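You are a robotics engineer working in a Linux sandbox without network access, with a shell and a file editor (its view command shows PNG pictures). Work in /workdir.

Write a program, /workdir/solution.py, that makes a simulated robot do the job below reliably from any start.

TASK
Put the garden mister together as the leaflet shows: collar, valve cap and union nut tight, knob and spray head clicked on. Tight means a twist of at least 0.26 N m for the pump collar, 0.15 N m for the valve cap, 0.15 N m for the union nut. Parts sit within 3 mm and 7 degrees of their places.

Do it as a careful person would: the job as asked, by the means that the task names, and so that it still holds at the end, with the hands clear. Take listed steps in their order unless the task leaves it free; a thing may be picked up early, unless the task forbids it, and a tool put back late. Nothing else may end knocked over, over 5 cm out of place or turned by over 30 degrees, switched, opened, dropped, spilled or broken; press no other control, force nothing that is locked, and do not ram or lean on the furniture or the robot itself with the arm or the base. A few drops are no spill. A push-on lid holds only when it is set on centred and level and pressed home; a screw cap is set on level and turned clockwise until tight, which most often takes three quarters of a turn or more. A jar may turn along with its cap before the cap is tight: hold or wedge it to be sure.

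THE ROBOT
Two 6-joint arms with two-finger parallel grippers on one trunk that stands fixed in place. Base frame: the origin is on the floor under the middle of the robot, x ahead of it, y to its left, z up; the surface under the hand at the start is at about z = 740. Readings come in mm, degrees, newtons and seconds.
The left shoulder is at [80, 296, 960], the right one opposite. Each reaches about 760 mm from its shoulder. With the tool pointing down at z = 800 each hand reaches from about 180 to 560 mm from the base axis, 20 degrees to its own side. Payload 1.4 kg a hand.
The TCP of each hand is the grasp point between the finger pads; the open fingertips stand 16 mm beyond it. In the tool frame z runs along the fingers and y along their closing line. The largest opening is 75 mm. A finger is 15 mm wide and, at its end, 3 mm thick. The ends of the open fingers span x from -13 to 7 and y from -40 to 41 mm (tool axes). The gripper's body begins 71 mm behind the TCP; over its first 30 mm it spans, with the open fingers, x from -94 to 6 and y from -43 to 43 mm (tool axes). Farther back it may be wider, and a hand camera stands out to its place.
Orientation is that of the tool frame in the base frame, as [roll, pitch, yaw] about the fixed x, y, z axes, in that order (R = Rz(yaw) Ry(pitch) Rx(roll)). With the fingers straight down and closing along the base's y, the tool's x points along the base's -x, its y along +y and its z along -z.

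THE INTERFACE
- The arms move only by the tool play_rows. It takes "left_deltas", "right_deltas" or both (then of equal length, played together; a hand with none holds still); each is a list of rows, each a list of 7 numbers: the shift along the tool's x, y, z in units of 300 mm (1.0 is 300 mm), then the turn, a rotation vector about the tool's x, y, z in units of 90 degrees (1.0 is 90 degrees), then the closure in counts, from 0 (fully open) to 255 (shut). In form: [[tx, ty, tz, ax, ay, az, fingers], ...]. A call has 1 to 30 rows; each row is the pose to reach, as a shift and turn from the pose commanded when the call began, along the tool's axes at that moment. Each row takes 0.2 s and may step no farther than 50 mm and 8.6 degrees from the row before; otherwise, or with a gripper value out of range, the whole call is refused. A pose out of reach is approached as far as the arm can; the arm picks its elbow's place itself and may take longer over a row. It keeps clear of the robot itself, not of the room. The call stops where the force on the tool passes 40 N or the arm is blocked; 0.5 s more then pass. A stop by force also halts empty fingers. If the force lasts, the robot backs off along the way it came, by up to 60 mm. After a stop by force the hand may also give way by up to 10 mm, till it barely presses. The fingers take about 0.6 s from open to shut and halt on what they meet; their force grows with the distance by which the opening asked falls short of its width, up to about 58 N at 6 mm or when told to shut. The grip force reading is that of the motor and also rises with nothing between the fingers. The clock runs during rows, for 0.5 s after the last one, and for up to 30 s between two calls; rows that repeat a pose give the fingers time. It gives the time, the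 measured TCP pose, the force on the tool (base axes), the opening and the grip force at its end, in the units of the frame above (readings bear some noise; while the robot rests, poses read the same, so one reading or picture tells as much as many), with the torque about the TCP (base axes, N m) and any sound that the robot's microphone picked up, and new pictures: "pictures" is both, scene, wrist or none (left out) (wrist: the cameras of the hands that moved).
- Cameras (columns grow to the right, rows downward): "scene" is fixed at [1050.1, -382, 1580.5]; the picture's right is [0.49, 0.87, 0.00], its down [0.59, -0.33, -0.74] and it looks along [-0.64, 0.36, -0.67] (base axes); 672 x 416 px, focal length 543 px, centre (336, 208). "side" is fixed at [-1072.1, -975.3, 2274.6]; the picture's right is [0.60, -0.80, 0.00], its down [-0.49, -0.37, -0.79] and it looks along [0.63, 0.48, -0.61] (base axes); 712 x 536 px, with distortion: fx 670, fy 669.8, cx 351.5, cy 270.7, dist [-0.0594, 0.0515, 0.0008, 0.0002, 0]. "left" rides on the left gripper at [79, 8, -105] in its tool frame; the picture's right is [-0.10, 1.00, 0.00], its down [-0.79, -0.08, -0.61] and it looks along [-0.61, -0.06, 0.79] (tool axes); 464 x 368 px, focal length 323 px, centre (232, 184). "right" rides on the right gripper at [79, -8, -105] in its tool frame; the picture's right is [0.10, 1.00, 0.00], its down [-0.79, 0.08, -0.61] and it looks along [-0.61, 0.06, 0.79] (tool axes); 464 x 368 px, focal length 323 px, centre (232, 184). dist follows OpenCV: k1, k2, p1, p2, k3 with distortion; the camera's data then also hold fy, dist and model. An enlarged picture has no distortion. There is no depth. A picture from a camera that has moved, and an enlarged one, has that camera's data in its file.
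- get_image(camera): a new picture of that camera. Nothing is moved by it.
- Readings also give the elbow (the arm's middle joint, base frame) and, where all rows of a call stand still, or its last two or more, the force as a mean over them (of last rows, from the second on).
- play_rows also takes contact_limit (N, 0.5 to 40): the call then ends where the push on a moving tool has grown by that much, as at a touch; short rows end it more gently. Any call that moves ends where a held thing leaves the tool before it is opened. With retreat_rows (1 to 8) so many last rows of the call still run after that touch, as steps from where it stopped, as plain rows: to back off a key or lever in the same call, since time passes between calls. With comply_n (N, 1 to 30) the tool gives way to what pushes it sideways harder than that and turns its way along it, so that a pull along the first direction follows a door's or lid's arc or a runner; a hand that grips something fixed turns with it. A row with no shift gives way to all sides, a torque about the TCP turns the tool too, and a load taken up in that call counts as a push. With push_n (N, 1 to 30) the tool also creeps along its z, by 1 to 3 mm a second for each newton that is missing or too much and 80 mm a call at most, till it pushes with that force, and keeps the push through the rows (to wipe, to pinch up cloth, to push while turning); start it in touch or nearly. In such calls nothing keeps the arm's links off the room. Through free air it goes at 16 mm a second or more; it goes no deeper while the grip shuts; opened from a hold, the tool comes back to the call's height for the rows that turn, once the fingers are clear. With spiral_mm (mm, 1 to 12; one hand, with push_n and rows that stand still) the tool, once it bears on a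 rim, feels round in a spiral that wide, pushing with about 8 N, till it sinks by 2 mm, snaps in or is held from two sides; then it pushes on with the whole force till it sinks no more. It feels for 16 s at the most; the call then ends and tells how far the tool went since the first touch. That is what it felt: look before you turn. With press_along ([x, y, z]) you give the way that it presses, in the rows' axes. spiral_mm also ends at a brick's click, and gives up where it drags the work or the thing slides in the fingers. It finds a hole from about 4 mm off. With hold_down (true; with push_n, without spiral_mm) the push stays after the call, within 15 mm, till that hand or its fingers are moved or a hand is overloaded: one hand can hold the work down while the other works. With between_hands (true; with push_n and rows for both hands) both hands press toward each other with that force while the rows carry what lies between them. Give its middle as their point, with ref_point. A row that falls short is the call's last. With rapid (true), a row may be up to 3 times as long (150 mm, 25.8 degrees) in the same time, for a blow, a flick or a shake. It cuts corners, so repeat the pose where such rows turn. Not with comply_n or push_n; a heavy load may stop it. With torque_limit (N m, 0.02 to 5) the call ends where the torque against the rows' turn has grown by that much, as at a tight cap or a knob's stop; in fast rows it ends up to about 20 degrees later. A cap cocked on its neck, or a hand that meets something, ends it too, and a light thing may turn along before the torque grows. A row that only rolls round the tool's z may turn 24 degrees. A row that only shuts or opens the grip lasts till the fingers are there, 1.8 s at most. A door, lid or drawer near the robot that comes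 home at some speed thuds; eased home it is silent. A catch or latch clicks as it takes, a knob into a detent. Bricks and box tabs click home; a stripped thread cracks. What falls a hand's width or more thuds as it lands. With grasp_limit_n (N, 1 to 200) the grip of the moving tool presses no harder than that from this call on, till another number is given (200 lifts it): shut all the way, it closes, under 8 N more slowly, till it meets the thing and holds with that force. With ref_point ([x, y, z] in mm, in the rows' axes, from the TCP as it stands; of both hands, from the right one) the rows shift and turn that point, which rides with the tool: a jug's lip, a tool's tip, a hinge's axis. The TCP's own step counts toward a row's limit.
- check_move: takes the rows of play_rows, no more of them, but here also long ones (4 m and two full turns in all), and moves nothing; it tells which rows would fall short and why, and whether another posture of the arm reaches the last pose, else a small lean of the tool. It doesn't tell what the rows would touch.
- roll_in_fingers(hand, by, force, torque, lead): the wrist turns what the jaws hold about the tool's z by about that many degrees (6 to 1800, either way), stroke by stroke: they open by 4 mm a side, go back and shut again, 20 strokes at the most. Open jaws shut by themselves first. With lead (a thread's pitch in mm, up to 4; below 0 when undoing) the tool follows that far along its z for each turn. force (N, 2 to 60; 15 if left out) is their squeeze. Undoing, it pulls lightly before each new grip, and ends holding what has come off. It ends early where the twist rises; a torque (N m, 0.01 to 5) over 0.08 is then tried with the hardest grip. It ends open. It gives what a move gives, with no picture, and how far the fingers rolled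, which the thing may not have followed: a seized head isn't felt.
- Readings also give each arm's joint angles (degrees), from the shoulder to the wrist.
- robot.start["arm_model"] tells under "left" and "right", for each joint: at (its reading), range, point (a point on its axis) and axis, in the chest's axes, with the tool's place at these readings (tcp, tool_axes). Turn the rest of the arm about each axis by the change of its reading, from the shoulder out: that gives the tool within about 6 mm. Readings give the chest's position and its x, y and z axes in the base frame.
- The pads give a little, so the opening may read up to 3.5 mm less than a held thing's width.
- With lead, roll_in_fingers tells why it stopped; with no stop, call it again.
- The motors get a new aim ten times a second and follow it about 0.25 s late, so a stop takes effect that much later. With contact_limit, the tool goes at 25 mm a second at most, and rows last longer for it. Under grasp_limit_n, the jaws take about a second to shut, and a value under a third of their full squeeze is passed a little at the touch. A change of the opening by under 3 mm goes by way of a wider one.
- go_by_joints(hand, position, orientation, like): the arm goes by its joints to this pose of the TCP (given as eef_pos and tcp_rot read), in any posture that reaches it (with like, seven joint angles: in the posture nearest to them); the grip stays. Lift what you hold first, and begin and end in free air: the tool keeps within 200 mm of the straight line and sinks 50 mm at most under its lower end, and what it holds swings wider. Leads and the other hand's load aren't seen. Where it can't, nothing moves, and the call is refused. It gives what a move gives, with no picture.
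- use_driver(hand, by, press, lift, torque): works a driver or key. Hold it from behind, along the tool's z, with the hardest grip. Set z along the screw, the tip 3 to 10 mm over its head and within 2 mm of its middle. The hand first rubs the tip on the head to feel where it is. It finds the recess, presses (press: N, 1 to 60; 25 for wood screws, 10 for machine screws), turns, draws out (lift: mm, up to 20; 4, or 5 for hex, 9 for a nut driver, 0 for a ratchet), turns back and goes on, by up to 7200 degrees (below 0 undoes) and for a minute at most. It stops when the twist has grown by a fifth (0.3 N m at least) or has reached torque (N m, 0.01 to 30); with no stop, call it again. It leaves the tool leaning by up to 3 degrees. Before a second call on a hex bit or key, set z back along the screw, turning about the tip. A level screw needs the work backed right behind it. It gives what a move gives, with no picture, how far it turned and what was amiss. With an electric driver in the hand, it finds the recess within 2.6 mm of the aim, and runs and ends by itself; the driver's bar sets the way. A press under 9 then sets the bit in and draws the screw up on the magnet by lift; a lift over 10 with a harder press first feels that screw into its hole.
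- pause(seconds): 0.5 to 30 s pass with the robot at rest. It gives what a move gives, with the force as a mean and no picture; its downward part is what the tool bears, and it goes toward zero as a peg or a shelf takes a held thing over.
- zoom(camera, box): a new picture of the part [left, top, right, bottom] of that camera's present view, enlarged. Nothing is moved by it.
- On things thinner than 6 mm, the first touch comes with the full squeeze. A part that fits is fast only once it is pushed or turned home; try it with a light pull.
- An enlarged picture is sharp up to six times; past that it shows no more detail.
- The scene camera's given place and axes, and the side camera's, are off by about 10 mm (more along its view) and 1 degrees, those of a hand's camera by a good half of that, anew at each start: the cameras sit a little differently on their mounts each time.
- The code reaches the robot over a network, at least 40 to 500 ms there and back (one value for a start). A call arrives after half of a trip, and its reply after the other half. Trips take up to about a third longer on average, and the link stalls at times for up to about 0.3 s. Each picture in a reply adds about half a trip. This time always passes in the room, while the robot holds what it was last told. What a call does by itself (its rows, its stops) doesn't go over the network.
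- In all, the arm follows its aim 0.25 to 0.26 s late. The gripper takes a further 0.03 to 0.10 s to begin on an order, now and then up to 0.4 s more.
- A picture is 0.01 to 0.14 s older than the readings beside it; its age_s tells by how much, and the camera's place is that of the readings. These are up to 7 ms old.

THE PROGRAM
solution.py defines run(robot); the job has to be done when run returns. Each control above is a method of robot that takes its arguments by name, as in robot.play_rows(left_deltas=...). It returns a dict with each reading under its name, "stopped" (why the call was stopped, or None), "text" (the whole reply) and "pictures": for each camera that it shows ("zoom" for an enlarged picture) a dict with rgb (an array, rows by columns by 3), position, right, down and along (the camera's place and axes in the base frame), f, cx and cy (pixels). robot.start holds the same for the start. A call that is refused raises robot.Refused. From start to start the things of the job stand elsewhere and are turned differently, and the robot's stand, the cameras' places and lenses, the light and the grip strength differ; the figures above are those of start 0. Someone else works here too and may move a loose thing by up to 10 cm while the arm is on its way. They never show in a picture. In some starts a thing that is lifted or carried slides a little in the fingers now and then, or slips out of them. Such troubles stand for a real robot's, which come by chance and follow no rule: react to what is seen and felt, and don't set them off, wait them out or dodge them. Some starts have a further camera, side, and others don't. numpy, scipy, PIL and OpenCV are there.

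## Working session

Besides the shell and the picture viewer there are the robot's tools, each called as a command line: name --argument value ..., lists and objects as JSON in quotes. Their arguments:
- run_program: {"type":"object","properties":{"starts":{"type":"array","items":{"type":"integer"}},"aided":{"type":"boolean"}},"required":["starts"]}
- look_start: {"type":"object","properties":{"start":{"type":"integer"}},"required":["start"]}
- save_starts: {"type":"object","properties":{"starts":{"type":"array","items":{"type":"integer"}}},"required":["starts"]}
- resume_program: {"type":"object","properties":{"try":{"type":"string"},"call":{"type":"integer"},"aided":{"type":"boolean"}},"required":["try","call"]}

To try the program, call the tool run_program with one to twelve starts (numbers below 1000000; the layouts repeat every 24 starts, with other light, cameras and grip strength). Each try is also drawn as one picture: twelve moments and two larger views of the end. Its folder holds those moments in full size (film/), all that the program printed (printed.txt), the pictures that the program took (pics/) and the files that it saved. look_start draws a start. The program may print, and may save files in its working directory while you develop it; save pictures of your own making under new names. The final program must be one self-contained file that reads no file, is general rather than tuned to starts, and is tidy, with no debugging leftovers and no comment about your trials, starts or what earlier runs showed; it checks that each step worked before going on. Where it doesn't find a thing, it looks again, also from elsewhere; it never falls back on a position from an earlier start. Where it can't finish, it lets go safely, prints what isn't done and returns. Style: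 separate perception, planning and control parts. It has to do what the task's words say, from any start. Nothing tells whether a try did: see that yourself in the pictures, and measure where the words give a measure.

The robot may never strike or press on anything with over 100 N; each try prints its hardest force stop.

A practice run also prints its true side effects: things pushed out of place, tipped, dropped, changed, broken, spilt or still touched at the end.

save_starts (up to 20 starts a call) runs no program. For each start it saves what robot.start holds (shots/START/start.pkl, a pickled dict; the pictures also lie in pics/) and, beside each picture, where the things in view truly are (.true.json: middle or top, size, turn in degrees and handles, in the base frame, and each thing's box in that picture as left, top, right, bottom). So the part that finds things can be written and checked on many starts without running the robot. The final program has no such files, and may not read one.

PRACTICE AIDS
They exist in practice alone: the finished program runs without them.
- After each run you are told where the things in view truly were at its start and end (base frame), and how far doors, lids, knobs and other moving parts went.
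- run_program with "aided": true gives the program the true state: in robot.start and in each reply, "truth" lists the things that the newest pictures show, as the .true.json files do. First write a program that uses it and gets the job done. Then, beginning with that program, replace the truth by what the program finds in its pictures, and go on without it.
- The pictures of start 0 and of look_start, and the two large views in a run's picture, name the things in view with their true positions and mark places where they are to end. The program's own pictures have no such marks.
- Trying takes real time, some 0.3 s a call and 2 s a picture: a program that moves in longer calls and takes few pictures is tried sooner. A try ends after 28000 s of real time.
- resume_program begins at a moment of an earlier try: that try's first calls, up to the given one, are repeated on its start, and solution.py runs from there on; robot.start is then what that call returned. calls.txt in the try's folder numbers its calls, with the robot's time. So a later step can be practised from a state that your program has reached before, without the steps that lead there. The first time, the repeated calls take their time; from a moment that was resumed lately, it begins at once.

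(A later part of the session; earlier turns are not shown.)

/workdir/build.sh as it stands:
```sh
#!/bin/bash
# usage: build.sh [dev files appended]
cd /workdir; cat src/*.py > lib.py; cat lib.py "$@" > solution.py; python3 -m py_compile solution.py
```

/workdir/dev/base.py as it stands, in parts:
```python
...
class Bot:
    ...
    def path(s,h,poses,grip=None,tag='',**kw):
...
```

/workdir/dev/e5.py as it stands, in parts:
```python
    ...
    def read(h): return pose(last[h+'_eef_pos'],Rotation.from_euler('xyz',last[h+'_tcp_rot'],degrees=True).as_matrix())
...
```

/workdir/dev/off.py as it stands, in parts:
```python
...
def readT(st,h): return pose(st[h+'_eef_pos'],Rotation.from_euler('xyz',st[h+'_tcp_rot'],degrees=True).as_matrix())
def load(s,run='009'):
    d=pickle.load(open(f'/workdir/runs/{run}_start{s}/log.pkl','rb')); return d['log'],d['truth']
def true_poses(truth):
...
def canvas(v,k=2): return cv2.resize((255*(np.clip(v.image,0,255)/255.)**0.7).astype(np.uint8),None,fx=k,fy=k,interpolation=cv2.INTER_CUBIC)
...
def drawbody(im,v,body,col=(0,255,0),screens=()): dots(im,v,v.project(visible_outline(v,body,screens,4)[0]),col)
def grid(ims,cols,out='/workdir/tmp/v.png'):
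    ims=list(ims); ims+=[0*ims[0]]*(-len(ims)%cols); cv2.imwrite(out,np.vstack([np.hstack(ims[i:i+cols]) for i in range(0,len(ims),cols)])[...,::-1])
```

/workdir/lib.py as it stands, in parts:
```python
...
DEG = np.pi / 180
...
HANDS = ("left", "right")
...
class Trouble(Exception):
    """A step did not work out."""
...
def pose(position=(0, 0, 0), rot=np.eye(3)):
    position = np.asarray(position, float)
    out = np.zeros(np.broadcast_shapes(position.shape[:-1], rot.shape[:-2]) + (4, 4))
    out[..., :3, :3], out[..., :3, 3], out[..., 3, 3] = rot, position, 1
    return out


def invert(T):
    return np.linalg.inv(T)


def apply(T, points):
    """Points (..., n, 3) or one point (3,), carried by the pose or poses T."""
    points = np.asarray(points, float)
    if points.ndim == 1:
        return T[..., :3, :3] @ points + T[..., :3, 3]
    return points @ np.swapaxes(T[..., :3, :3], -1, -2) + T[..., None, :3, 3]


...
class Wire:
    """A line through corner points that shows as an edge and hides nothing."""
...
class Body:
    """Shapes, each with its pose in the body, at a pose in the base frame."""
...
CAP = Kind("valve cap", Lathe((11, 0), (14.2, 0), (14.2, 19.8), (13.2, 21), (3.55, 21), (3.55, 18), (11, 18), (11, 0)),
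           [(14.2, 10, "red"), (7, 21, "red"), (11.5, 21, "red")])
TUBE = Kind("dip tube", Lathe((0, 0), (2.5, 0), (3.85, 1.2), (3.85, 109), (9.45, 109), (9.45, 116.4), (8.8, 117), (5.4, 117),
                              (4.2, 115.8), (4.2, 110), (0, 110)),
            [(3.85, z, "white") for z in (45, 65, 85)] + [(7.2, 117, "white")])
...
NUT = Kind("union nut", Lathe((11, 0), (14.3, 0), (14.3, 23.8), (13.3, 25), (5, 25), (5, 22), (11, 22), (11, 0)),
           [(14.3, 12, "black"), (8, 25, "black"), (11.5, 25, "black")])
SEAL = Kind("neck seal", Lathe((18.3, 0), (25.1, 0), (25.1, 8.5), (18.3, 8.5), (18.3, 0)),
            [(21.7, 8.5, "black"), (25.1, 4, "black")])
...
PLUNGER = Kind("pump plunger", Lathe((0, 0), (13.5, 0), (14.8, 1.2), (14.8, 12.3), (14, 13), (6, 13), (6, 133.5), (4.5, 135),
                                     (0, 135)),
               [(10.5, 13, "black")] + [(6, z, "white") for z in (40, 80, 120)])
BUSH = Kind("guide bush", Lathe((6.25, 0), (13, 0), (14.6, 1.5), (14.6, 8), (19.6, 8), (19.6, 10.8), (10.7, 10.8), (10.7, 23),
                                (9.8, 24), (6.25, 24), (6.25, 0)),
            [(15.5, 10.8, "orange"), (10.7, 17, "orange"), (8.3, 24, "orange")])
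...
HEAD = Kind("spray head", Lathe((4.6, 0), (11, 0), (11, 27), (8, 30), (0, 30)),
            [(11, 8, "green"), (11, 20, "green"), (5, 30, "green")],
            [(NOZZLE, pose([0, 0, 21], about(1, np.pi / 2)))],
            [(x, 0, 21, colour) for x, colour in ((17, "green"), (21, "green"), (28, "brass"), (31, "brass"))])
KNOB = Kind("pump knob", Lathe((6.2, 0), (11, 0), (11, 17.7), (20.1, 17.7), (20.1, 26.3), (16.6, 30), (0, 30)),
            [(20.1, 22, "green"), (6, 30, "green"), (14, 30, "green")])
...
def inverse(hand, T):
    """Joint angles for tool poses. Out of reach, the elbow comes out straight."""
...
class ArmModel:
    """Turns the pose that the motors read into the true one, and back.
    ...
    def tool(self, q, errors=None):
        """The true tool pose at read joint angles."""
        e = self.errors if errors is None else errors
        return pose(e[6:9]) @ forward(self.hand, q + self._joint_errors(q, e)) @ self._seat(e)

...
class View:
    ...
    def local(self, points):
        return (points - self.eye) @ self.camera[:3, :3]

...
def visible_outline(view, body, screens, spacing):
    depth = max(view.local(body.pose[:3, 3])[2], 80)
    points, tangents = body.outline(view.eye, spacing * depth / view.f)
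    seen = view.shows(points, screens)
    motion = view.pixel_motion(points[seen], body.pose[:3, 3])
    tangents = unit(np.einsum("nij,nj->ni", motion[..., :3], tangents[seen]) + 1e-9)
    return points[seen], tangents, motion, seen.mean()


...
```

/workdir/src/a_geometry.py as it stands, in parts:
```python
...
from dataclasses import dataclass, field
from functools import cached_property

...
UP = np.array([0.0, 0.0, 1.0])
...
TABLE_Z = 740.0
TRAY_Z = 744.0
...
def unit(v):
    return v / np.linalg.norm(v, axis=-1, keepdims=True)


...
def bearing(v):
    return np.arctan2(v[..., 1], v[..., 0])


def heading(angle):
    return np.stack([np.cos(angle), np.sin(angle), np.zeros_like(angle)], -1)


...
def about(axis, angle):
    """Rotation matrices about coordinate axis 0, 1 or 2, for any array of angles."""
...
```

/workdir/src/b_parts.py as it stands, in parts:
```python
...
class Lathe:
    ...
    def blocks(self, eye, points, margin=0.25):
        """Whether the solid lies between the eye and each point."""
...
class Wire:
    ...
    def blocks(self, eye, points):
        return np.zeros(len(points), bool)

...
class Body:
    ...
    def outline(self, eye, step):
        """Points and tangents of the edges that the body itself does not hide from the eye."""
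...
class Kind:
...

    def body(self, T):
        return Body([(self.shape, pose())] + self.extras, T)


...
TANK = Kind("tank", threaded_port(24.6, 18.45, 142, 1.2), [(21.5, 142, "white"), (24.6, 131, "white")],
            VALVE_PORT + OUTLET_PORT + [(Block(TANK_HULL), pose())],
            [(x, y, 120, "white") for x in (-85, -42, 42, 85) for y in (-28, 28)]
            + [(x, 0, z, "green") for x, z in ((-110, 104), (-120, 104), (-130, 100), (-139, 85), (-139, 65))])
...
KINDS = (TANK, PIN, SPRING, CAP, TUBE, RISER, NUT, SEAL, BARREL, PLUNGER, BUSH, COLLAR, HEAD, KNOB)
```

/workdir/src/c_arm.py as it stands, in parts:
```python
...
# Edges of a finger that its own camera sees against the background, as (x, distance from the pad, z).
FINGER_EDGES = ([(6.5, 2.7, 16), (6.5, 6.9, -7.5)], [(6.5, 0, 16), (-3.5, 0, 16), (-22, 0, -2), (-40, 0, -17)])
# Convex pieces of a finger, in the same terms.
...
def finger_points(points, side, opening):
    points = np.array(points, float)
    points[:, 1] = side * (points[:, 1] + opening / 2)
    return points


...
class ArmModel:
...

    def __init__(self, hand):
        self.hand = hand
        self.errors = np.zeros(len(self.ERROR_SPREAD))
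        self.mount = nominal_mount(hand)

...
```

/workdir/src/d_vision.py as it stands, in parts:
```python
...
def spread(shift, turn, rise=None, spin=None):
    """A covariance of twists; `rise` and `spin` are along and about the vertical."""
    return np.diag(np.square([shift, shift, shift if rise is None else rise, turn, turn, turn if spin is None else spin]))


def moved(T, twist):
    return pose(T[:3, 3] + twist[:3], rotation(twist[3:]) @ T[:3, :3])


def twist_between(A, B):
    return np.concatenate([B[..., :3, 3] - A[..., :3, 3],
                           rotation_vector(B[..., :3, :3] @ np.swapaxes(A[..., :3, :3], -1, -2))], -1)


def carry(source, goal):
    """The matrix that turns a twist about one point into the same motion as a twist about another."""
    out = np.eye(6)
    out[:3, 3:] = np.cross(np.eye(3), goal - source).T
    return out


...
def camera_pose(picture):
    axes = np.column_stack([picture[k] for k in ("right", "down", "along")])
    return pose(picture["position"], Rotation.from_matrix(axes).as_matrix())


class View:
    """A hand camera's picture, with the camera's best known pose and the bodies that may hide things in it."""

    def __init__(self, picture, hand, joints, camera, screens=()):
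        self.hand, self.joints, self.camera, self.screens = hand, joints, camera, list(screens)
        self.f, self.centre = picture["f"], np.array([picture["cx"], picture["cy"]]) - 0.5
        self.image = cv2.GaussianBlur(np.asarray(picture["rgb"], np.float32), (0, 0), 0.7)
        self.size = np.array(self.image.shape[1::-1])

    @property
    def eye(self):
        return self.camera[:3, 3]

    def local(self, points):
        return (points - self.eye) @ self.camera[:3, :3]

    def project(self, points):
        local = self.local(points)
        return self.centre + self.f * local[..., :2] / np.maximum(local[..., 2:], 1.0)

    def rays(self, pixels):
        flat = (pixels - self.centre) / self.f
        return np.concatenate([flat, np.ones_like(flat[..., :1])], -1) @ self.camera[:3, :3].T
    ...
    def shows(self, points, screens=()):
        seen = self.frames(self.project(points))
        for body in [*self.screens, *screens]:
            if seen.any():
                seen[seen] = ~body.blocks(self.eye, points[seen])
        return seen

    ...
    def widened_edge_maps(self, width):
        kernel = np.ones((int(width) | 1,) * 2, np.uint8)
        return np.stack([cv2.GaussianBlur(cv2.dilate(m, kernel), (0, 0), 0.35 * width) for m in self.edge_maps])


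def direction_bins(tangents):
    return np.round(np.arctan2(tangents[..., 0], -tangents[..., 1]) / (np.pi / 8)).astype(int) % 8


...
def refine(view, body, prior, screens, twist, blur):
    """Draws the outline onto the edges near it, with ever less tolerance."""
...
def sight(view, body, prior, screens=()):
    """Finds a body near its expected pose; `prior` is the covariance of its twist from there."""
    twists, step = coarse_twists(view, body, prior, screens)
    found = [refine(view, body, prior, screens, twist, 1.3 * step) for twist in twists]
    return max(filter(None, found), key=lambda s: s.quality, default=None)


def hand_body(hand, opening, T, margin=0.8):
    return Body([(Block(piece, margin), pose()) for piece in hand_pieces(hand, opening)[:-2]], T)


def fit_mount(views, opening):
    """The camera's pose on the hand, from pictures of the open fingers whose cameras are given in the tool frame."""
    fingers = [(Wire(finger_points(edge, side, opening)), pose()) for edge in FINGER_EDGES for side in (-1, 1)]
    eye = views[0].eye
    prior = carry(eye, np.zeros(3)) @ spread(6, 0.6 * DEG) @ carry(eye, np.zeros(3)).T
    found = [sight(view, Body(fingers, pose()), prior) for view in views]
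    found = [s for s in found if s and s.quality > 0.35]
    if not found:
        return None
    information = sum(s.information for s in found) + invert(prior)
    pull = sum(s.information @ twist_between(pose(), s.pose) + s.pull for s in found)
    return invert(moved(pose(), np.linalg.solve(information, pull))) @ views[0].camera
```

```bash
cd /workdir && python3 - <<'E'
s=open('src/c_arm.py').read()
s=s.replace("FINGER_EDGES = ([(6.5, 2.7, 16), (6.5, 6.9, -7.5)], [(6.5, 0, 16), (-3.5, 0, 16), (-22, 0, -2), (-40, 0, -17)])",
"FINGER_EDGES = ([(6.5, 2.72, 16), (6.5, 6.8, -7.5)], [(6.5, 0, 16), (-3.5, 0, 16), (-19, 0, 1.1)])")
open('src/c_arm.py','w').write(s)
s=open('src/d_vision.py').read()
i=s.index('def fit_mount'); s=s[:i]+'''def fuse(T, prior, sightings):
    """The pose and its covariance, from an expected pose and sightings of it."""
    covariance = invert(invert(prior) + sum(s.information for s in sightings))
    return moved(T, covariance @ sum(s.information @ twist_between(T, s.pose) + s.pull for s in sightings)), covariance


def fit_mount(views, openings):
    """The camera's pose on the hand, from views of the fingers whose camera is given in the tool frame."""
    lever = carry(views[0].eye, np.zeros(3))
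    prior = lever @ spread(6, 0.5 * DEG) @ lever.T

    def fingers(opening, T):
        edges = FINGER_EDGES if opening > 20 else FINGER_EDGES[:1]
        return Body([(Wire(finger_points(e, side, opening)), pose()) for e in edges for side in (-1, 1)], T)

    first = [sight(view, fingers(opening, pose()), prior) for view, opening in zip(views, openings) if opening > 20]
    best = []
    for guess in filter(None, first):
        found = [refine(view, fingers(opening, guess.pose), spread(1, 0.3 * DEG), (), np.zeros(6), 2)
                 for view, opening in zip(views, openings)]
        best = max(best, [s for s in found if s and s.quality > 0.5], key=lambda ss: sum(s.quality for s in ss))
    if len(best) < 2:
        raise Trouble("the fingers do not show in the hand's camera")
    return invert(fuse(pose(), prior, best)[0]) @ views[0].camera


'''
open('src/d_vision.py','w').write(s)
E
./build.sh; cat > tmp/t2.py <<'E'
sys=__import__('sys'); sys.path.insert(0,'/workdir/dev')
from off import *
tw=[]
for s in range(12):
    L,truth=load(s)
    for h in HANDS:
        e0=[e for e in L if e['h']==h][0]; M=invert(readT(e0['state'],h))@camera_pose(e0['pic']); w=e0['state'][h+'_width']
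        o=[]
        for sel in(lambda e:e.get('fingers'),lambda e:not e.get('fingers'),lambda e:not e.get('fingers') and e['state'][h+'_width']>20):
            E=[e for e in L if e['h']==h and sel(e)]
            try: m=fit_mount([View(e['pic'],h,None,M) for e in E],[e['state'][h+'_width'] for e in E])
            except Trouble: o.append(np.full(3,np.nan)); continue
            o.append(apply(M@invert(m),np.array([1.,0,14]))-[1,0,14])
        print(s,h[0],*[x.round(1) for x in o],[e['state'][h+'_width'] for e in L if e['h']==h][2]); tw.append(o)
tw=np.array(tw); print(np.nanmean(tw,0).round(2),np.nanstd(tw-tw[:,:1],0).round(2))
E
python3 tmp/t2.py
```

```text
0 l [-4.7 -4.   5.6] [-4.9 -3.9  3.4] [-4.6 -3.9  5.2] 0.0
0 r [ 2.1 -2.8 -5.3] [ 1.9 -2.7 -7.4] [ 2.1 -2.9 -5.7] 0.0
1 l [ 6.4  1.8 -0.9] [ 6.2  1.6 -2.6] [ 6.3  1.9 -1.1] 0.0
1 r [-6.5 -1.6  1.7] [-6.7 -1.7 -0.3] [-6.5 -1.6  1.3] 0.0
2 l [-0.4  6.1  4.4] [-0.7  6.1  2.1] [-0.4  6.1  4. ] 0.0
2 r [-2.7  0.1 -0.6] [-2.9  0.1 -2.5] [-2.6  0.  -0.9] 0.0
3 l [-5.4  4.8  6.4] [-5.6  4.7  3.9] [-5.3  4.8  6. ] 0.0
3 r [ 2.6  1.2 -6.5] [ 2.3  1.2 -8.7] [ 2.5  1.2 -6.8] 0.0
4 l [ 3.5 -0.3 -3.1] [ 3.2 -0.3 -5.4] [ 3.5 -0.2 -3.4] 0.0
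4 r [-4.3 -1.8  3.2] [-4.6 -1.8  0.8] [-4.3 -1.9  3. ] 0.0
5 l [-2.8  2.2 14.4] [-3.1  2.2 11.7] [-2.8  2.3 13.9] 0.0
5 r [ 0.3 -3.   2.4] [ 0.  -2.9  0.6] [ 0.3 -3.   2.2] 0.0
6 l [-3.3 -0.1 -1.6] [-3.7 -0.1 -3.9] [-3.3 -0.1 -2.1] 0.0
6 r [-2.6  2.2 -1.1] [-3.   2.2 -3.2] [-2.7  2.2 -1.5] 0.0
7 l [-9.9 -1.8  4.4] [-10.1  -1.9   1.6] [-9.8 -1.8  3.7] 0.0
7 r [-13.6   4.    9.9] [-13.8   4.    7.5] [-13.6   3.9   9.6] 0.0
8 l [-1.  -3.1 -0.6] [-1.2 -3.1 -2.4] [-1.  -3.1 -0.9] 0.0
8 r [-1.9  6.3  1.1] [-2.1  6.3 -1. ] [-1.9  6.3  0.5] 0.0
9 l [ 4.4  0.7 -8.6] [  4.1   0.7 -10.7] [ 4.4  0.7 -8.9] 0.0
9 r [-6.9  2.1 -0.4] [-7.1  2.  -3.1] [-6.8  2.1 -1. ] 0.0
10 l [-16.8  -3.9   3.8] [-16.9  -3.8   1.3] [-16.6  -3.9   3.4] 0.0
10 r [-0.  -5.1  5.9] [-0.3 -5.1  3.4] [-0.  -5.2  5.5] 0.0
11 l [-2.5 -0.   3.1] [-2.7  0.   0.7] [-2.4 -0.   2.8] 0.0
11 r [-12.2  -4.5   0.2] [-12.5  -4.4  -2.5] [-12.2  -4.6  -0.2] 0.0
[[-3.26 -0.03  1.57]
 [-3.5  -0.03 -0.69]
 [-3.25 -0.03  1.19]] [[0.   0.   0.  ]
 [0.06 0.08 0.29]
 [0.05 0.03 0.12]]
```

```bash
cd /workdir && python3 - <<'E'
s=open('src/d_vision.py').read()
i=s.index('def fit_mount'); s=s[:i]+'''def fit_mount(views, opening):
    """The camera's pose on the hand, from views of the open fingers whose camera is given in the tool frame."""
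    lever = carry(views[0].eye, np.zeros(3))
    prior = lever @ spread(6, 0.5 * DEG) @ lever.T
    edges = [(Wire(finger_points(edge, side, opening)), pose()) for edge in FINGER_EDGES for side in (-1, 1)]
    best = []
    for guess in filter(None, [sight(view, Body(edges, pose()), prior) for view in views]):
        found = [refine(view, Body(edges, guess.pose), spread(1, 0.3 * DEG), (), np.zeros(6), 2) for view in views]
        best = max(best, [s for s in found if s and s.quality > 0.5], key=lambda ss: sum(s.quality for s in ss))
    if len(best) < 2:
        raise Trouble("the fingers do not show in the hand's camera")
    return invert(fuse(pose(), prior, best)[0]) @ views[0].camera


'''
open('src/d_vision.py','w').write(s)
E
cat > src/e_detect.py <<'E'
# ======================================================================================
# Perception: finding parts that stand on the table
# ======================================================================================

WORK_AREA = np.array([[230, -680], [900, 680]])
COLOURS = ("red", "orange", "brass", "green", "white", "black", "steel")


def ramp(value, zero, one):
    return np.clip((value - zero) / (one - zero), 0, 1)


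def colour_maps(view):
    """For each colour, how well each pixel fits it."""
    red, green, blue = np.log(view.image + 8).transpose(2, 0, 1)
    warm, cool = red - green, blue - green
    light = np.maximum(np.maximum(red, green), blue)
    around = cv2.medianBlur(np.uint8(light * 45), 61) / np.float32(45)
    neutral = ramp(abs(warm - 0.05), 0.4, 0.2) * ramp(abs(cool + 0.03), 0.4, 0.22)
    glitter = np.sqrt(cv2.GaussianBlur((light - cv2.GaussianBlur(light, (0, 0), 2)) ** 2, (0, 0), 2))
    return np.stack([
        ramp(warm, 0.35, 0.7) * ramp(cool, -0.7, -0.4),
        ramp(cool, -0.45, -0.8) * ramp(warm, -0.05, 0.1),
        ramp(cool - 0.3 * warm, -0.15, -0.55) * ramp(warm, -0.3, -0.1),
        ramp(warm + 1.5 * cool, -0.25, -0.6) * ramp(warm, -0.15, -0.35),
        neutral * ramp(light - around, -0.7, -0.2),
        ramp(light - around, -0.05, -0.45) * ramp(abs(warm), 0.55, 0.3) * ramp(abs(cool), 0.55, 0.3),
        ramp(glitter, 0.04, 0.14) * ramp(warm, 0.5, 0.25) * ramp(cool, -0.5, -0.25)])


@lru_cache(maxsize=None)
def template(kind, elevation_deg):
    """Edge and colour points of a part's round shape as seen from +x at that elevation."""
    elevation = elevation_deg * DEG
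    eye = kind.centre + 350 * np.array([np.cos(elevation), 0, np.sin(elevation)])
    body = Body([(kind.shape, pose())], pose())
    points, tangents = body.outline(eye, 2)
    keep = np.linspace(0, len(points) - 1, 70).astype(int)
    angles = (np.arange(8) + 0.5) * np.pi / 4
    spots = np.concatenate([r * heading(angles) + z * UP for r, z, _ in kind.colours])
    colours = np.repeat([COLOURS.index(c) for _, _, c in kind.colours], len(angles))
    seen = ~body.blocks(eye, spots)
    return points[keep], tangents[keep], spots[seen], colours[seen]


class Finder:
    """Scores places on the table by how well a part there would explain a picture's edges and colours."""

    def __init__(self, view):
        self.view, self.colours, self.edges = view, colour_maps(view), view.widened_edge_maps(3)
        pixels = np.stack(np.meshgrid(*(np.arange(1.0, n, 2) for n in view.size)), -1)
        self.pixels = pixels.reshape(-1, 2)
        coarse = pixels[1::2, 1::2]
        clear = view.shows(view.eye + 260 * view.rays(coarse.reshape(-1, 2))).reshape(coarse.shape[:2])
        self.clear = cv2.resize(np.uint8(clear), tuple(view.size), interpolation=cv2.INTER_NEAREST)

    def mean(self, maps, layers, pixels):
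        """Mean of the maps over each row of pixels; what cannot be seen counts for a little less."""
        x, y = np.moveaxis(np.clip(pixels + 0.5, 0, self.view.size - 1).astype(int), -1, 0)
        clear = self.clear[y, x]
        return (maps[layers, y, x] * clear).sum(-1) / np.maximum(clear.sum(-1), 0.8 * clear.shape[-1])

    def score(self, kind, feet):
        view, scores = self.view, np.zeros(len(feet))
        to_eye = unit(view.eye - feet - kind.centre)
        poses = pose(feet, about(2, bearing(to_eye)))
        elevations = np.rint(np.arcsin(to_eye[:, 2]) / DEG / 8).astype(int) * 8
        for elevation in np.unique(elevations):
            points, tangents, spots, colours = template(kind, elevation)
            group = np.flatnonzero(elevations == elevation)
            colour = self.mean(self.colours, colours, view.project(apply(poses[group], spots)))
            group, colour = group[colour > 0.3], colour[colour > 0.3]
            pixels, ahead = (view.project(apply(poses[group], p)) for p in (points, points + tangents))
            scores[group] = np.sqrt(colour) * self.mean(self.edges, direction_bins(ahead - pixels), pixels)
        return scores

    def best_turn(self, kind, foot):
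        """The pose and score of a part that is not round, turned so that its extras and marks fit best."""
        view = self.view
        poses = pose(foot, about(2, np.arange(0, 360, 3) * DEG))
        spots = np.array([m[:3] for m in kind.marks], float)
        colours = np.array([COLOURS.index(m[3]) for m in kind.marks])
        scores = sum(self.mean(self.colours, c, view.project(apply(poses, spots[colours == c])))
                     for c in np.unique(colours)) / 4
        for i in np.flatnonzero(scores > 0.5 * scores.max()):
            points, tangents = Body(kind.extras, poses[i]).outline(view.eye, 5)
            pixels = view.project(points)
            scores[i] += self.mean(self.edges, direction_bins(view.project(points + tangents) - pixels), pixels)
        return poses[scores.argmax()], scores.max()

    def find(self, kind, near=None, within=np.inf, count=3):
        """The best places as (score, pose)."""
        view, foot_z = self.view, TABLE_Z if kind is TANK else (TABLE_Z + TRAY_Z) / 2
        rays = view.rays(self.pixels)
        depth = (foot_z + kind.centre[2] - view.eye[2]) / np.minimum(rays[:, 2], -1e-3)
        feet = view.eye + depth[:, None] * rays - kind.centre
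        keep = (depth > 60) & (depth < 650) & ((feet[:, :2] > WORK_AREA[0]) & (feet[:, :2] < WORK_AREA[1])).all(1)
        if near is not None:
            keep &= np.linalg.norm(feet[:, :2] - near[:2], axis=1) < within
        feet = feet[keep]
        scores, found = self.score(kind, feet), []
        while len(found) < count and scores.max(initial=0) > 0.2:
            score, foot = scores.max(), feet[scores.argmax()]
            T, turn_score = self.best_turn(kind, foot) if kind.marks else (pose(foot), score)
            found.append((np.sqrt(score * turn_score), T))
            scores[np.linalg.norm(feet - foot, axis=1) < 2 * kind.radius] = 0
        return sorted(found, key=lambda f: -f[0])


E
sed -i 's/^from functools import cached_property/from functools import cached_property, lru_cache/' src/a_geometry.py
python3 - <<'E'
s=open('/workdir/src/b_parts.py').read()
s=s.replace('''    def body(self, T):
        return Body([(self.shape''','''    @property
    def centre(self):
        return (self.shape.profile[:, 1].min() + self.height) / 2 * UP

    def body(self, T):
        return Body([(self.shape''')
open('/workdir/src/b_parts.py','w').write(s)
E
./build.sh; cat >> dev/off.py <<'E'
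def views_of(s):
    L,truth=load(s); arms={h:ArmModel(h) for h in HANDS}; V=[]
    for h in HANDS:
        E=[e for e in L if e['h']==h and not e.get('fingers')]; M=invert(readT(E[0]['state'],h))@camera_pose(E[0]['pic'])
        O=[e for e in E if e['state'][h+'_width']>20]
        arms[h].mount=fit_mount([View(e['pic'],h,None,M) for e in O],O[0]['state'][h+'_width'])
        for e in E:
            q=inverse(h,camera_pose(e['pic'])@invert(M)); T=arms[h].tool(q)
            V.append(View(e['pic'],h,q,T@arms[h].mount,[hand_body(h,e['state'][h+'_width'],T)])); V[-1].opening=e['state'][h+'_width']
    return V,arms,true_poses(truth)
E
cat > tmp/t3.py <<'E'
sys=__import__('sys'); sys.path.insert(0,'/workdir/dev')
from off import *
for s in map(int,sys.argv[1:]):
    V,arms,TP=views_of(s); t=time.time(); F=[Finder(v) for v in V]; t1=time.time()-t
    print('start',s)
    for k in KINDS:
        c=[(sc,np.linalg.norm(T[:2,3]-TP[k][:2,3])) for f in F for sc,T in f.find(k)]; c.sort(reverse=True)
        print(f'{k.name:13s}',' '.join(f'{int(100*a)}{"" if d<45 else "x"}' for a,d in c[:9]))
    print(t1,time.time()-t)
E
python3 tmp/t3.py 0 1
```

```text
start 0
tank          98 94 80 74 68x 67x 65x 65x 64x
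valve pin     69 69 69 66 63 56x 49x 49x 49x
valve spring  80 79x 79x 78x 77x 76x 76 76x 75x
valve cap     88 85 84 80 58 41 24x 22x 21x
dip tube      79 79x 76 64x 63x 61x 61x 60x 59x
riser pipe    65 57 47 44 39x 39x 39x 37x 37x
union nut     83 82x 81x 68 68x 66x 65x 63x 63x
neck seal     92 91 86x 84x 72x 69x 67x 67x 62x
pump barrel   62x 55x 54x 54x 53x 51x 51x 51x 51x
pump plunger  85 65 60x 59x 59x 57x 56x 54x 53x
guide bush    80 79 70 47 39x 34x
pump collar   80x 74 70x 67x 66x 62 62x 61x 59x
spray head    90 86 77 76x 71x 69x 68x 67x 67x
pump knob     83 82 72 53x 51x 50x 48x 43 40x
0.6070559024810791 22.244743585586548
start 1
tank          102 89 69x 66x 65x 64x 63x 62x 60x
valve pin     77 75 69 65 60x 56x 52x 51x 51x
valve spring  82 81 80 80 77 76 75x 73x 72
valve cap     89 87 85 85 57 38x 31x 31x 28x
dip tube      78 75 73 68x 67x 62x 61x 60x 59x
riser pipe    69 66 65 63 60 50 43x 42x 39x
union nut     87 86 64x 62x 61x 61x 59x 59 59x
neck seal     93 91 90 86 74 72x 65x 58x 56x
pump barrel   85 80 75x 54x 52 52x 52x 51x 50x
pump plunger  85 84 83 82 80 65x 62x 62 61x
guide bush    51 25x
pump collar   74 68x 67x 62x 60x 59x 59x 58x 57
spray head    81 72 69x 66x 65x 64x 64x 64x 64x
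pump knob     83 82 76 75 74 73 51x 46x 46x
0.6353850364685059 19.928476810455322
```

```bash
cd /workdir && cat > tmp/t3.py <<'E'
sys=__import__('sys'); sys.path.insert(0,'/workdir/dev')
from off import *
ims=[]
for s in map(int,sys.argv[1:]):
    V,arms,TP=views_of(s); t=time.time(); F=[Finder(v) for v in V]; t1=time.time()-t
    print('start',s); rows=[]
    for k in KINDS:
        c=[(sc,np.linalg.norm(T[:2,3]-TP[k][:2,3]),f.view,T) for f in F for sc,T in f.find(k)]; c.sort(key=lambda x:-x[0])
        print(f'{k.name:13s}',' '.join(f'{int(100*a)}{"" if d<55 else "x"}' for a,d,*_ in c[:9]))
        col=[]
        for a,d,v,T in ([x for x in c if x[1]<55][:1]+[x for x in c if x[1]>=55][:3]):
            im=canvas(v,1); drawbody(im,v,k.body(T)); u=v.project(T[:3,3]+k.centre); im=cv2.getRectSubPix(im,(132,132),(float(u[0]),float(u[1]))); cv2.putText(im,f'{int(100*a)}{"" if d<55 else "x"}',(2,14),0,.5,(255,255,0),1); col.append(im)
        rows.append(col+[np.zeros((132,132,3),np.uint8)]*(4-len(col)))
    ims+=[rows[j][i] for i in range(4) for j in range(14)]
    print(t1,time.time()-t)
grid(ims,14)
E
rm -f tmp/v.png; python3 tmp/t3.py 0 1 >/dev/null
```

```text
(no output)
```

View /workdir/tmp/v.png

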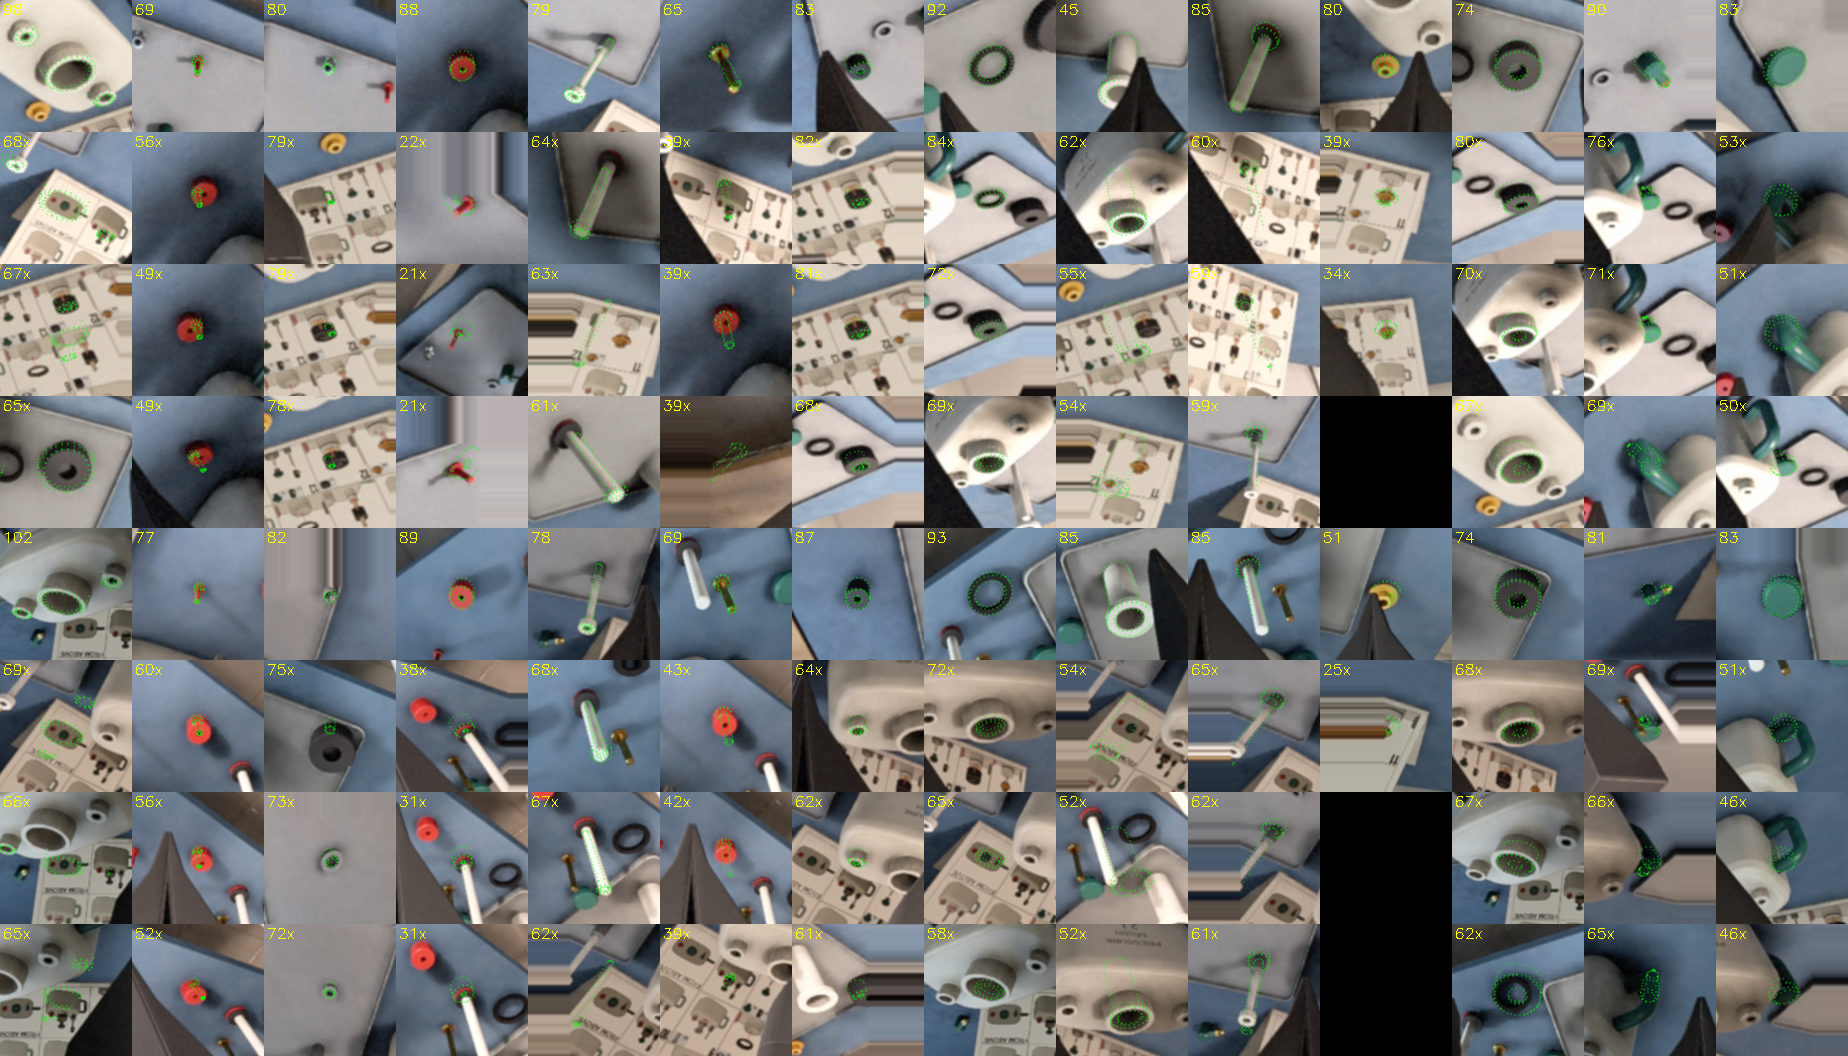

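```bash
cd /workdir && python3 - <<'E'
s=open('src/e_detect.py').read()
s=s.replace('''    """Edge and colour points of a part's round shape as seen from +x at that elevation."""''','''    """Points on the edges, on the faces and around a part's round shape, as seen from +x at that elevation."""''')
s=s.replace('''    return points[keep], tangents[keep], spots[seen], colours[seen]
''','''    aside = unit(np.cross(tangents, eye - points))
    around = np.concatenate([points + side * 6 * aside for side in (-1, 1)])
    for shift in (0, 4, -4):
        around = around[~body.blocks(eye, 2 * (around + shift * unit(around - kind.centre)) - eye)]
    around = around[np.linspace(0, len(around) - 1, 24).astype(int)]
    return points[keep], tangents[keep], spots[seen], colours[seen], around
''')
s=s.replace('''            points, tangents, spots, colours = template(kind, elevation)''','''            points, tangents, spots, colours, around = template(kind, elevation)''')
s=s.replace('''            scores[group] = np.sqrt(colour) * self.mean(self.edges, direction_bins(ahead - pixels), pixels)
''','''            edges = self.mean(self.edges, direction_bins(ahead - pixels), pixels)
            pixels = view.project(apply(poses[group], around))
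            if kind.colours[0][2] != "white":
                colour -= 0.6 * self.mean(self.colours, colours[0], pixels)
            scores[group] = np.sqrt(np.maximum(colour, 0)) * (edges - 0.5 * self.mean(self.clutter, 0, pixels))
''')
s=s.replace('''        pixels = np.stack(np.meshgrid(*(np.arange(1.0''','''        self.clutter = self.edges.mean(0, keepdims=True)
        pixels = np.stack(np.meshgrid(*(np.arange(1.0''')
open('src/e_detect.py','w').write(s)
E
cat > src/f_scene.py <<'E'
# ======================================================================================
# Perception: the map of the parts, and the arms' errors that go with it
# ======================================================================================


@dataclass(eq=False)
class Landmark:
    """An upright part at one place: x, y, z of its foot and its turn."""

    kind: Kind
    state: np.ndarray

    @property
    def pose(self):
        return pose(self.state[:3], about(2, self.state[3]))

    @property
    def body(self):
        return self.kind.body(self.pose)


class Measurement:
    """A sighting in the camera's own axes, with weights that allow for the play in the arm."""

    def __init__(self, landmark, sighting):
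        view = sighting.view
        self.landmark, self.hand, self.joints = landmark, view.hand, view.joints
        self.pose = invert(view.camera) @ sighting.pose
        to_camera = np.kron(np.eye(2), view.camera[:3, :3].T)
        covariance = invert(sighting.information + invert(spread(100, 1)))
        self.offset = to_camera @ covariance @ sighting.pull
        ray = self.pose[:3, 3]
        play = spread(0.7 + 0.002 * np.linalg.norm(ray), 0.5 * DEG)
        play[:3, :3] += 0.008 ** 2 * np.outer(ray, ray)
        self.weights = invert(np.linalg.cholesky(to_camera @ covariance @ to_camera.T + play))


class Scene:
    """Where the loose parts stand. Every sighting also sharpens the models of the arms."""

    def __init__(self):
        self.arms = {hand: ArmModel(hand) for hand in HANDS}
        self.standing = {}
        self.measurements = []

    def place(self, kind, T):
        self.standing[kind] = Landmark(kind, np.append(T[:3, 3], bearing(T[:3, 0]) if kind.marks else 0))

    def note(self, kind, sighting):
        self.measurements.append(Measurement(self.standing[kind], sighting))

    def camera(self, hand, joints):
        return self.arms[hand].tool(joints) @ self.arms[hand].mount

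    def solve(self, rounds=4):
        """Adjusts the arms' errors and the landmarks to all measurements, giving outliers little weight."""
        data = self.measurements
        marks = list(dict.fromkeys(m.landmark for m in data))
        mark_of = np.array([marks.index(m.landmark) for m in data])
        hand_of = np.array([HANDS.index(m.hand) for m in data])
        joints, seen, offsets, weights = (np.array([getattr(m, key) for m in data])
                                          for key in ("joints", "pose", "offset", "weights"))
        errors, states = np.array([self.arms[h].errors for h in HANDS]), np.array([m.state for m in marks])
        spreads = [[50, 50, 0.3, 0.2] if m.kind is TANK else [50, 50, 2.2, 0.2 if m.kind.marks else 1e-4] for m in marks]
        stiffness = np.concatenate([ArmModel.ERROR_SPREAD] * 2 + spreads) ** -2.0
        floors = np.array([TABLE_Z if m.kind is TANK else (TABLE_Z + TRAY_Z) / 2 for m in marks])

        def residuals(errors, states):
            cameras = np.empty((len(data), 4, 4))
            for i, arm in enumerate(self.arms.values()):
                cameras[hand_of == i] = arm.tool(joints[hand_of == i], errors[i]) @ arm.mount
            expected = invert(cameras) @ pose(states[:, :3], about(2, states[:, 3]))[mark_of]
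            return np.einsum("nij,nj->ni", weights, twist_between(seen, expected) - offsets)

        for _ in range(rounds):
            r, rows = residuals(errors, states), np.arange(len(data))
            J = np.zeros((len(data), 6, len(stiffness)))
            for i, nudge in enumerate(np.eye(errors.shape[1]) * 1e-5):
                J[rows, :, hand_of * len(nudge) + i] = (residuals(errors + nudge, states) - r) * 1e5
            for i, nudge in enumerate(np.eye(4) * 1e-5):
                J[rows, :, errors.size + mark_of * 4 + i] = (residuals(errors, states + nudge) - r) * 1e5
            misfit = (r ** 2).sum(1)
            trust = np.repeat(1 / (1 + misfit / max(9, 2 * np.median(misfit))), 6)
            J = J.reshape(len(trust), -1)
            off = np.concatenate([(errors - ArmModel.USUAL_ERRORS).ravel(), np.outer(states[:, 2] - floors, [0, 0, 1, 0]).ravel()])
            step = np.linalg.solve((J.T * trust) @ J + np.diag(stiffness), -J.T @ (trust * r.ravel()) - stiffness * off)
            errors = errors + step[:errors.size].reshape(errors.shape)
            states = states + step[errors.size:].reshape(states.shape)
        for arm, e in zip(self.arms.values(), errors):
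            arm.errors = e
        for mark, state in zip(marks, states):
            mark.state = state
        return misfit


def picture_prior(view, kind, T, doubt):
    """The covariance of a pose that was read off this picture, with the camera's pose in doubt by that angle."""
    centre = apply(T, kind.centre)
    ray = centre - view.eye
    prior = spread(0.004 * np.linalg.norm(ray), doubt, spin=4 * DEG if kind.marks else 1e-3)
    prior[:3, :3] += (0.01 + 0.6 * doubt) ** 2 * np.outer(ray, ray)
    lever = carry(centre, T[:3, 3])
    return lever @ prior @ lever.T


E
python3 - <<'E'
s=open('/workdir/src/c_arm.py').read()
s=s.replace('''    def __init__(self, hand):
        self.hand = hand
        self.errors = np.zeros(len(self.ERROR_SPREAD))''','''    USUAL_ERRORS = np.zeros(18)

    def __init__(self, hand):
        self.hand = hand
        self.errors = self.USUAL_ERRORS''')
open('/workdir/src/c_arm.py','w').write(s)
E
./build.sh; sed -i 's/d<55/d<75/g; s/x\[1\]<55/x[1]<75/; s/x\[1\]>=55/x[1]>=75/' tmp/t3.py; python3 tmp/t3.py 0 5 10
```

```text
start 0
tank          90 86 74 67 61x 61x 60x 60x 57x
valve pin     56 56 55 55 49 33x 29 28x 24x
valve spring  61 60 59 57x 51x 51x 50x 50x 50
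valve cap     71 67 66 63 45 35
dip tube      64 63 59 51x 51x 47x 47x 45x 44x
riser pipe    48 46 39 37 28x 22x 21x 21x 21x
union nut     75 57 54x 54x 46x 45 45x 43x 41x
neck seal     76 68 64 61 45x 41x 40x 40x 39x
pump barrel   49x 42x 42x 41x 40x 40x 38x 38x 38x
pump plunger  57 49 46x 41x 41x 38x 38x 37x 37x
guide bush    61 61 53 39 34x 26x
pump collar   63 52 51x 49x 48x 46x 45x 45x 45x
spray head    76 73 66 62x 59x 55x 53x 52x 52x
pump knob     70 65 51 35 33x 32x 31x 31 30x
0.4350008964538574 19.668296098709106
start 5
tank          79 71 62x 60x 60x 56x 54x 54x 54x
valve pin     28x 26x 24x 24x 23x 21x 21x 20x 20x
valve spring  66 64 63x 57x 55x 54x 54x 53 52x
valve cap     71 70 67 58
dip tube      64 62 56 53x 50x 48x 48x 46x 46x
riser pipe    62 59 58 54 50 46 41 31 27
union nut     77 70 64x 64 53x 53x 50x 49x 49
neck seal     78 69 65 63 45x 42x 39x 37x 37x
pump barrel   59 56 48x 46 43 43x 41x 41x 40
pump plunger  59 53x 45x 38x 37x 36x 35x 35x 35x
guide bush    69 65 41 33 31 28x 26x 23x 20x
pump collar   50x 48x 47x 45 43 40x 39 38 37x
spray head    86 81 71 63 57x 57x 56x 55x 53x
pump knob     68 66 64 63 63 51 38x 38x 35x
0.473635196685791 18.26200532913208
start 10
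tank          83 80 56x 56x 55x 54x 54x 52x 52x
valve pin     58 57 48 42 35 27x 22x 22x 22x
valve spring  65 62 61 58x 58 58 57 56x 53x
valve cap     64 62 30x 24x
dip tube      56 53x 48x 47x 45x 44x 44x 44x 43x
riser pipe    50 48 43 42 39 36 26x 26 25x
union nut     77 73 72 70 69 51x 48x 47x 46x
neck seal     73 72 71 45 38x 37x 37x 36x 35x
pump barrel   68 64 46x 43x 41x 40x 38x 38x 36x
pump plunger  59 58 56 43x 39x 38 37x 36x 36x
guide bush    73 69 66 45 27 24x 23x 20
pump collar   69 64 51x 47x 44x 43x 41x 39x 38x
spray head    80 79 78 68 68 59 52 50x 48x
pump knob     58 58 37 32x 30x 30x 27x 25x 24x
0.3997035026550293 17.1568284034729
```

```bash
cd /workdir && cat >> dev/off.py <<'E'
def recam(scene,V):
    for v in V:
        T=scene.arms[v.hand].tool(v.joints); v.camera=T@scene.arms[v.hand].mount; v.screens[0].pose=T
def calibrated(s):
    import os
    V,arms,TP=views_of(s); scene=Scene(); scene.arms=arms; F=[Finder(v) for v in V]
    for k in KINDS: scene.place(k,TP[k])
    for within,doubt,kinds in((70,3*DEG,(TANK,CAP,SEAL,KNOB,BUSH,HEAD,NUT,PLUNGER,TUBE)),(12,.5*DEG,KINDS)):
        scene.measurements=[]
        for f in F:
            for k in kinds:
                for sc,T in f.find(k,scene.standing[k].state,within,1):
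                    if sc>(.55 if within>20 else .4):
                        g=sight(f.view,k.body(T),picture_prior(f.view,k,T,doubt))
                        if g and g.quality>.4: scene.note(k,g)
        mis=scene.solve(12); recam(scene,V)
    return scene,V,F,TP,mis
E
cat > tmp/t4.py <<'E'
sys=__import__('sys'); sys.path.insert(0,'/workdir/dev')
from off import *
np.set_printoptions(suppress=True,linewidth=200)
ims=[];ER=[];out={}
for s in range(12):
    t=time.time(); scene,V,F,TP,mis=calibrated(s); out[s]=scene.arms
    ks=[k for k in KINDS if any(m.landmark.kind is k for m in scene.measurements)]
    A=np.array([scene.standing[k].state[:3] for k in ks]);B=np.array([TP[k][:3,3] for k in ks]); d=A-B
    a=A[:,:2]-A[:,:2].mean(0);b=B[:,:2]-B[:,:2].mean(0); ang=np.arctan2(np.cross(np.c_[b,0*b[:,0]],np.c_[a,0*b[:,0]])[:,2].sum(),(a*b).sum()); r=a-b@about(2,ang)[:2,:2].T
    print(s,len(mis),'misfit',np.median(mis).round(1),(mis>20).sum(),'off',d.mean(0).round(1),'yaw',round(ang/DEG,2),'rms',r.std(0).round(1),d[:,2].std().round(1),'scale',round((a*a).sum()**.5/(b*b).sum()**.5,4),[k.name for k in KINDS if k not in ks],round(time.time()-t))
    ER+=[a.errors for a in scene.arms.values()]
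    X,Y=np.meshgrid(np.arange(1000,200,-3.),np.arange(700,-700,-3.),indexing='ij'); P=np.stack([X,Y,0*X+742],-1); acc=np.zeros(X.shape+(3,));W=np.zeros(X.shape)+1e-9
    for f in F:
        v=f.view; uv=v.project(P).astype(np.float32); w=cv2.remap(f.clear,uv,None,cv2.INTER_NEAREST)*(v.local(P)[...,2]>50)*(300/np.linalg.norm(P-v.eye,axis=-1))**10
        acc+=cv2.remap(v.image,uv,None,cv2.INTER_LINEAR)*w[...,None];W+=w
    ims.append((255*(acc/W[...,None]/255)**.7).astype(np.uint8))
grid(ims,4); sc=np.r_[[DEG]*6,[1]*6,[DEG]*6]; print((np.mean(ER,0)/sc).round(1)); print((np.std(ER,0)/sc).round(1)); pickle.dump(out,open('tmp/arms009.pkl','wb'))
E
rm -f tmp/v.png; python3 tmp/t4.py
```

```text
0 44 misfit 0.8 1 off [ 0.3  1.1 -1.1] yaw 0.35 rms [1.2 1.9] 1.4 scale 0.9936 ['pump barrel'] 5
1 42 misfit 1.0 0 off [-15.7  -2.7   0.4] yaw -0.31 rms [1.9 1.6] 1.4 scale 0.9935 ['valve pin', 'riser pipe', 'guide bush'] 5
2 50 misfit 0.7 2 off [ 4.7 -1.7  0.2] yaw 0.01 rms [1.  1.7] 1.7 scale 0.9952 ['valve cap'] 4
3 39 misfit 1.0 2 off [-17.5  -1.2   0.2] yaw 0.08 rms [2.5 2. ] 2.2 scale 0.9993 ['valve pin', 'riser pipe', 'pump barrel', 'pump collar'] 4
4 40 misfit 0.8 0 off [-3.2  0.1 -0.5] yaw 0.27 rms [0.9 2.4] 1.7 scale 0.9939 [] 4
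5 45 misfit 1.0 2 off [-12.4   0.6  -1. ] yaw 0.05 rms [0.8 1.1] 1.5 scale 0.9991 ['valve pin'] 5
6 43 misfit 0.9 0 off [-4.6  3.  -0.9] yaw 0.32 rms [1.7 1.6] 1.4 scale 0.995 [] 4
7 50 misfit 0.7 0 off [ 8.2  1.2 -0.4] yaw -0.04 rms [1.9 2.2] 1.5 scale 0.9935 [] 4
8 51 misfit 0.9 2 off [-2.  -3.2 -0.5] yaw -0.19 rms [1.4 1.2] 1.2 scale 0.9986 [] 4
9 53 misfit 1.1 0 off [-8.1  1.6  0.1] yaw 0.15 rms [1.2 2.4] 1.5 scale 0.9923 [] 4
10 48 misfit 0.9 1 off [ 0.1 -4.2 -0.5] yaw -0.12 rms [2.  1.7] 1.1 scale 0.9993 [] 4
11 58 misfit 1.1 0 off [-1.1  0.3 -0.2] yaw -0.03 rms [0.9 0.9] 1.1 scale 1.0004 [] 4
[-0.   0.5 -0.5  0.7  0.   0.2 -0.  -0.   1.1  0.2  0.1 -0.2  0.  -0.1 -0.   0.4 -0.   0.1]
[0.3 0.2 0.3 2.3 1.1 1.5 7.1 2.3 1.4 0.2 0.3 0.1 0.1 0.1 0.1 0.1 0.  0.1]
```

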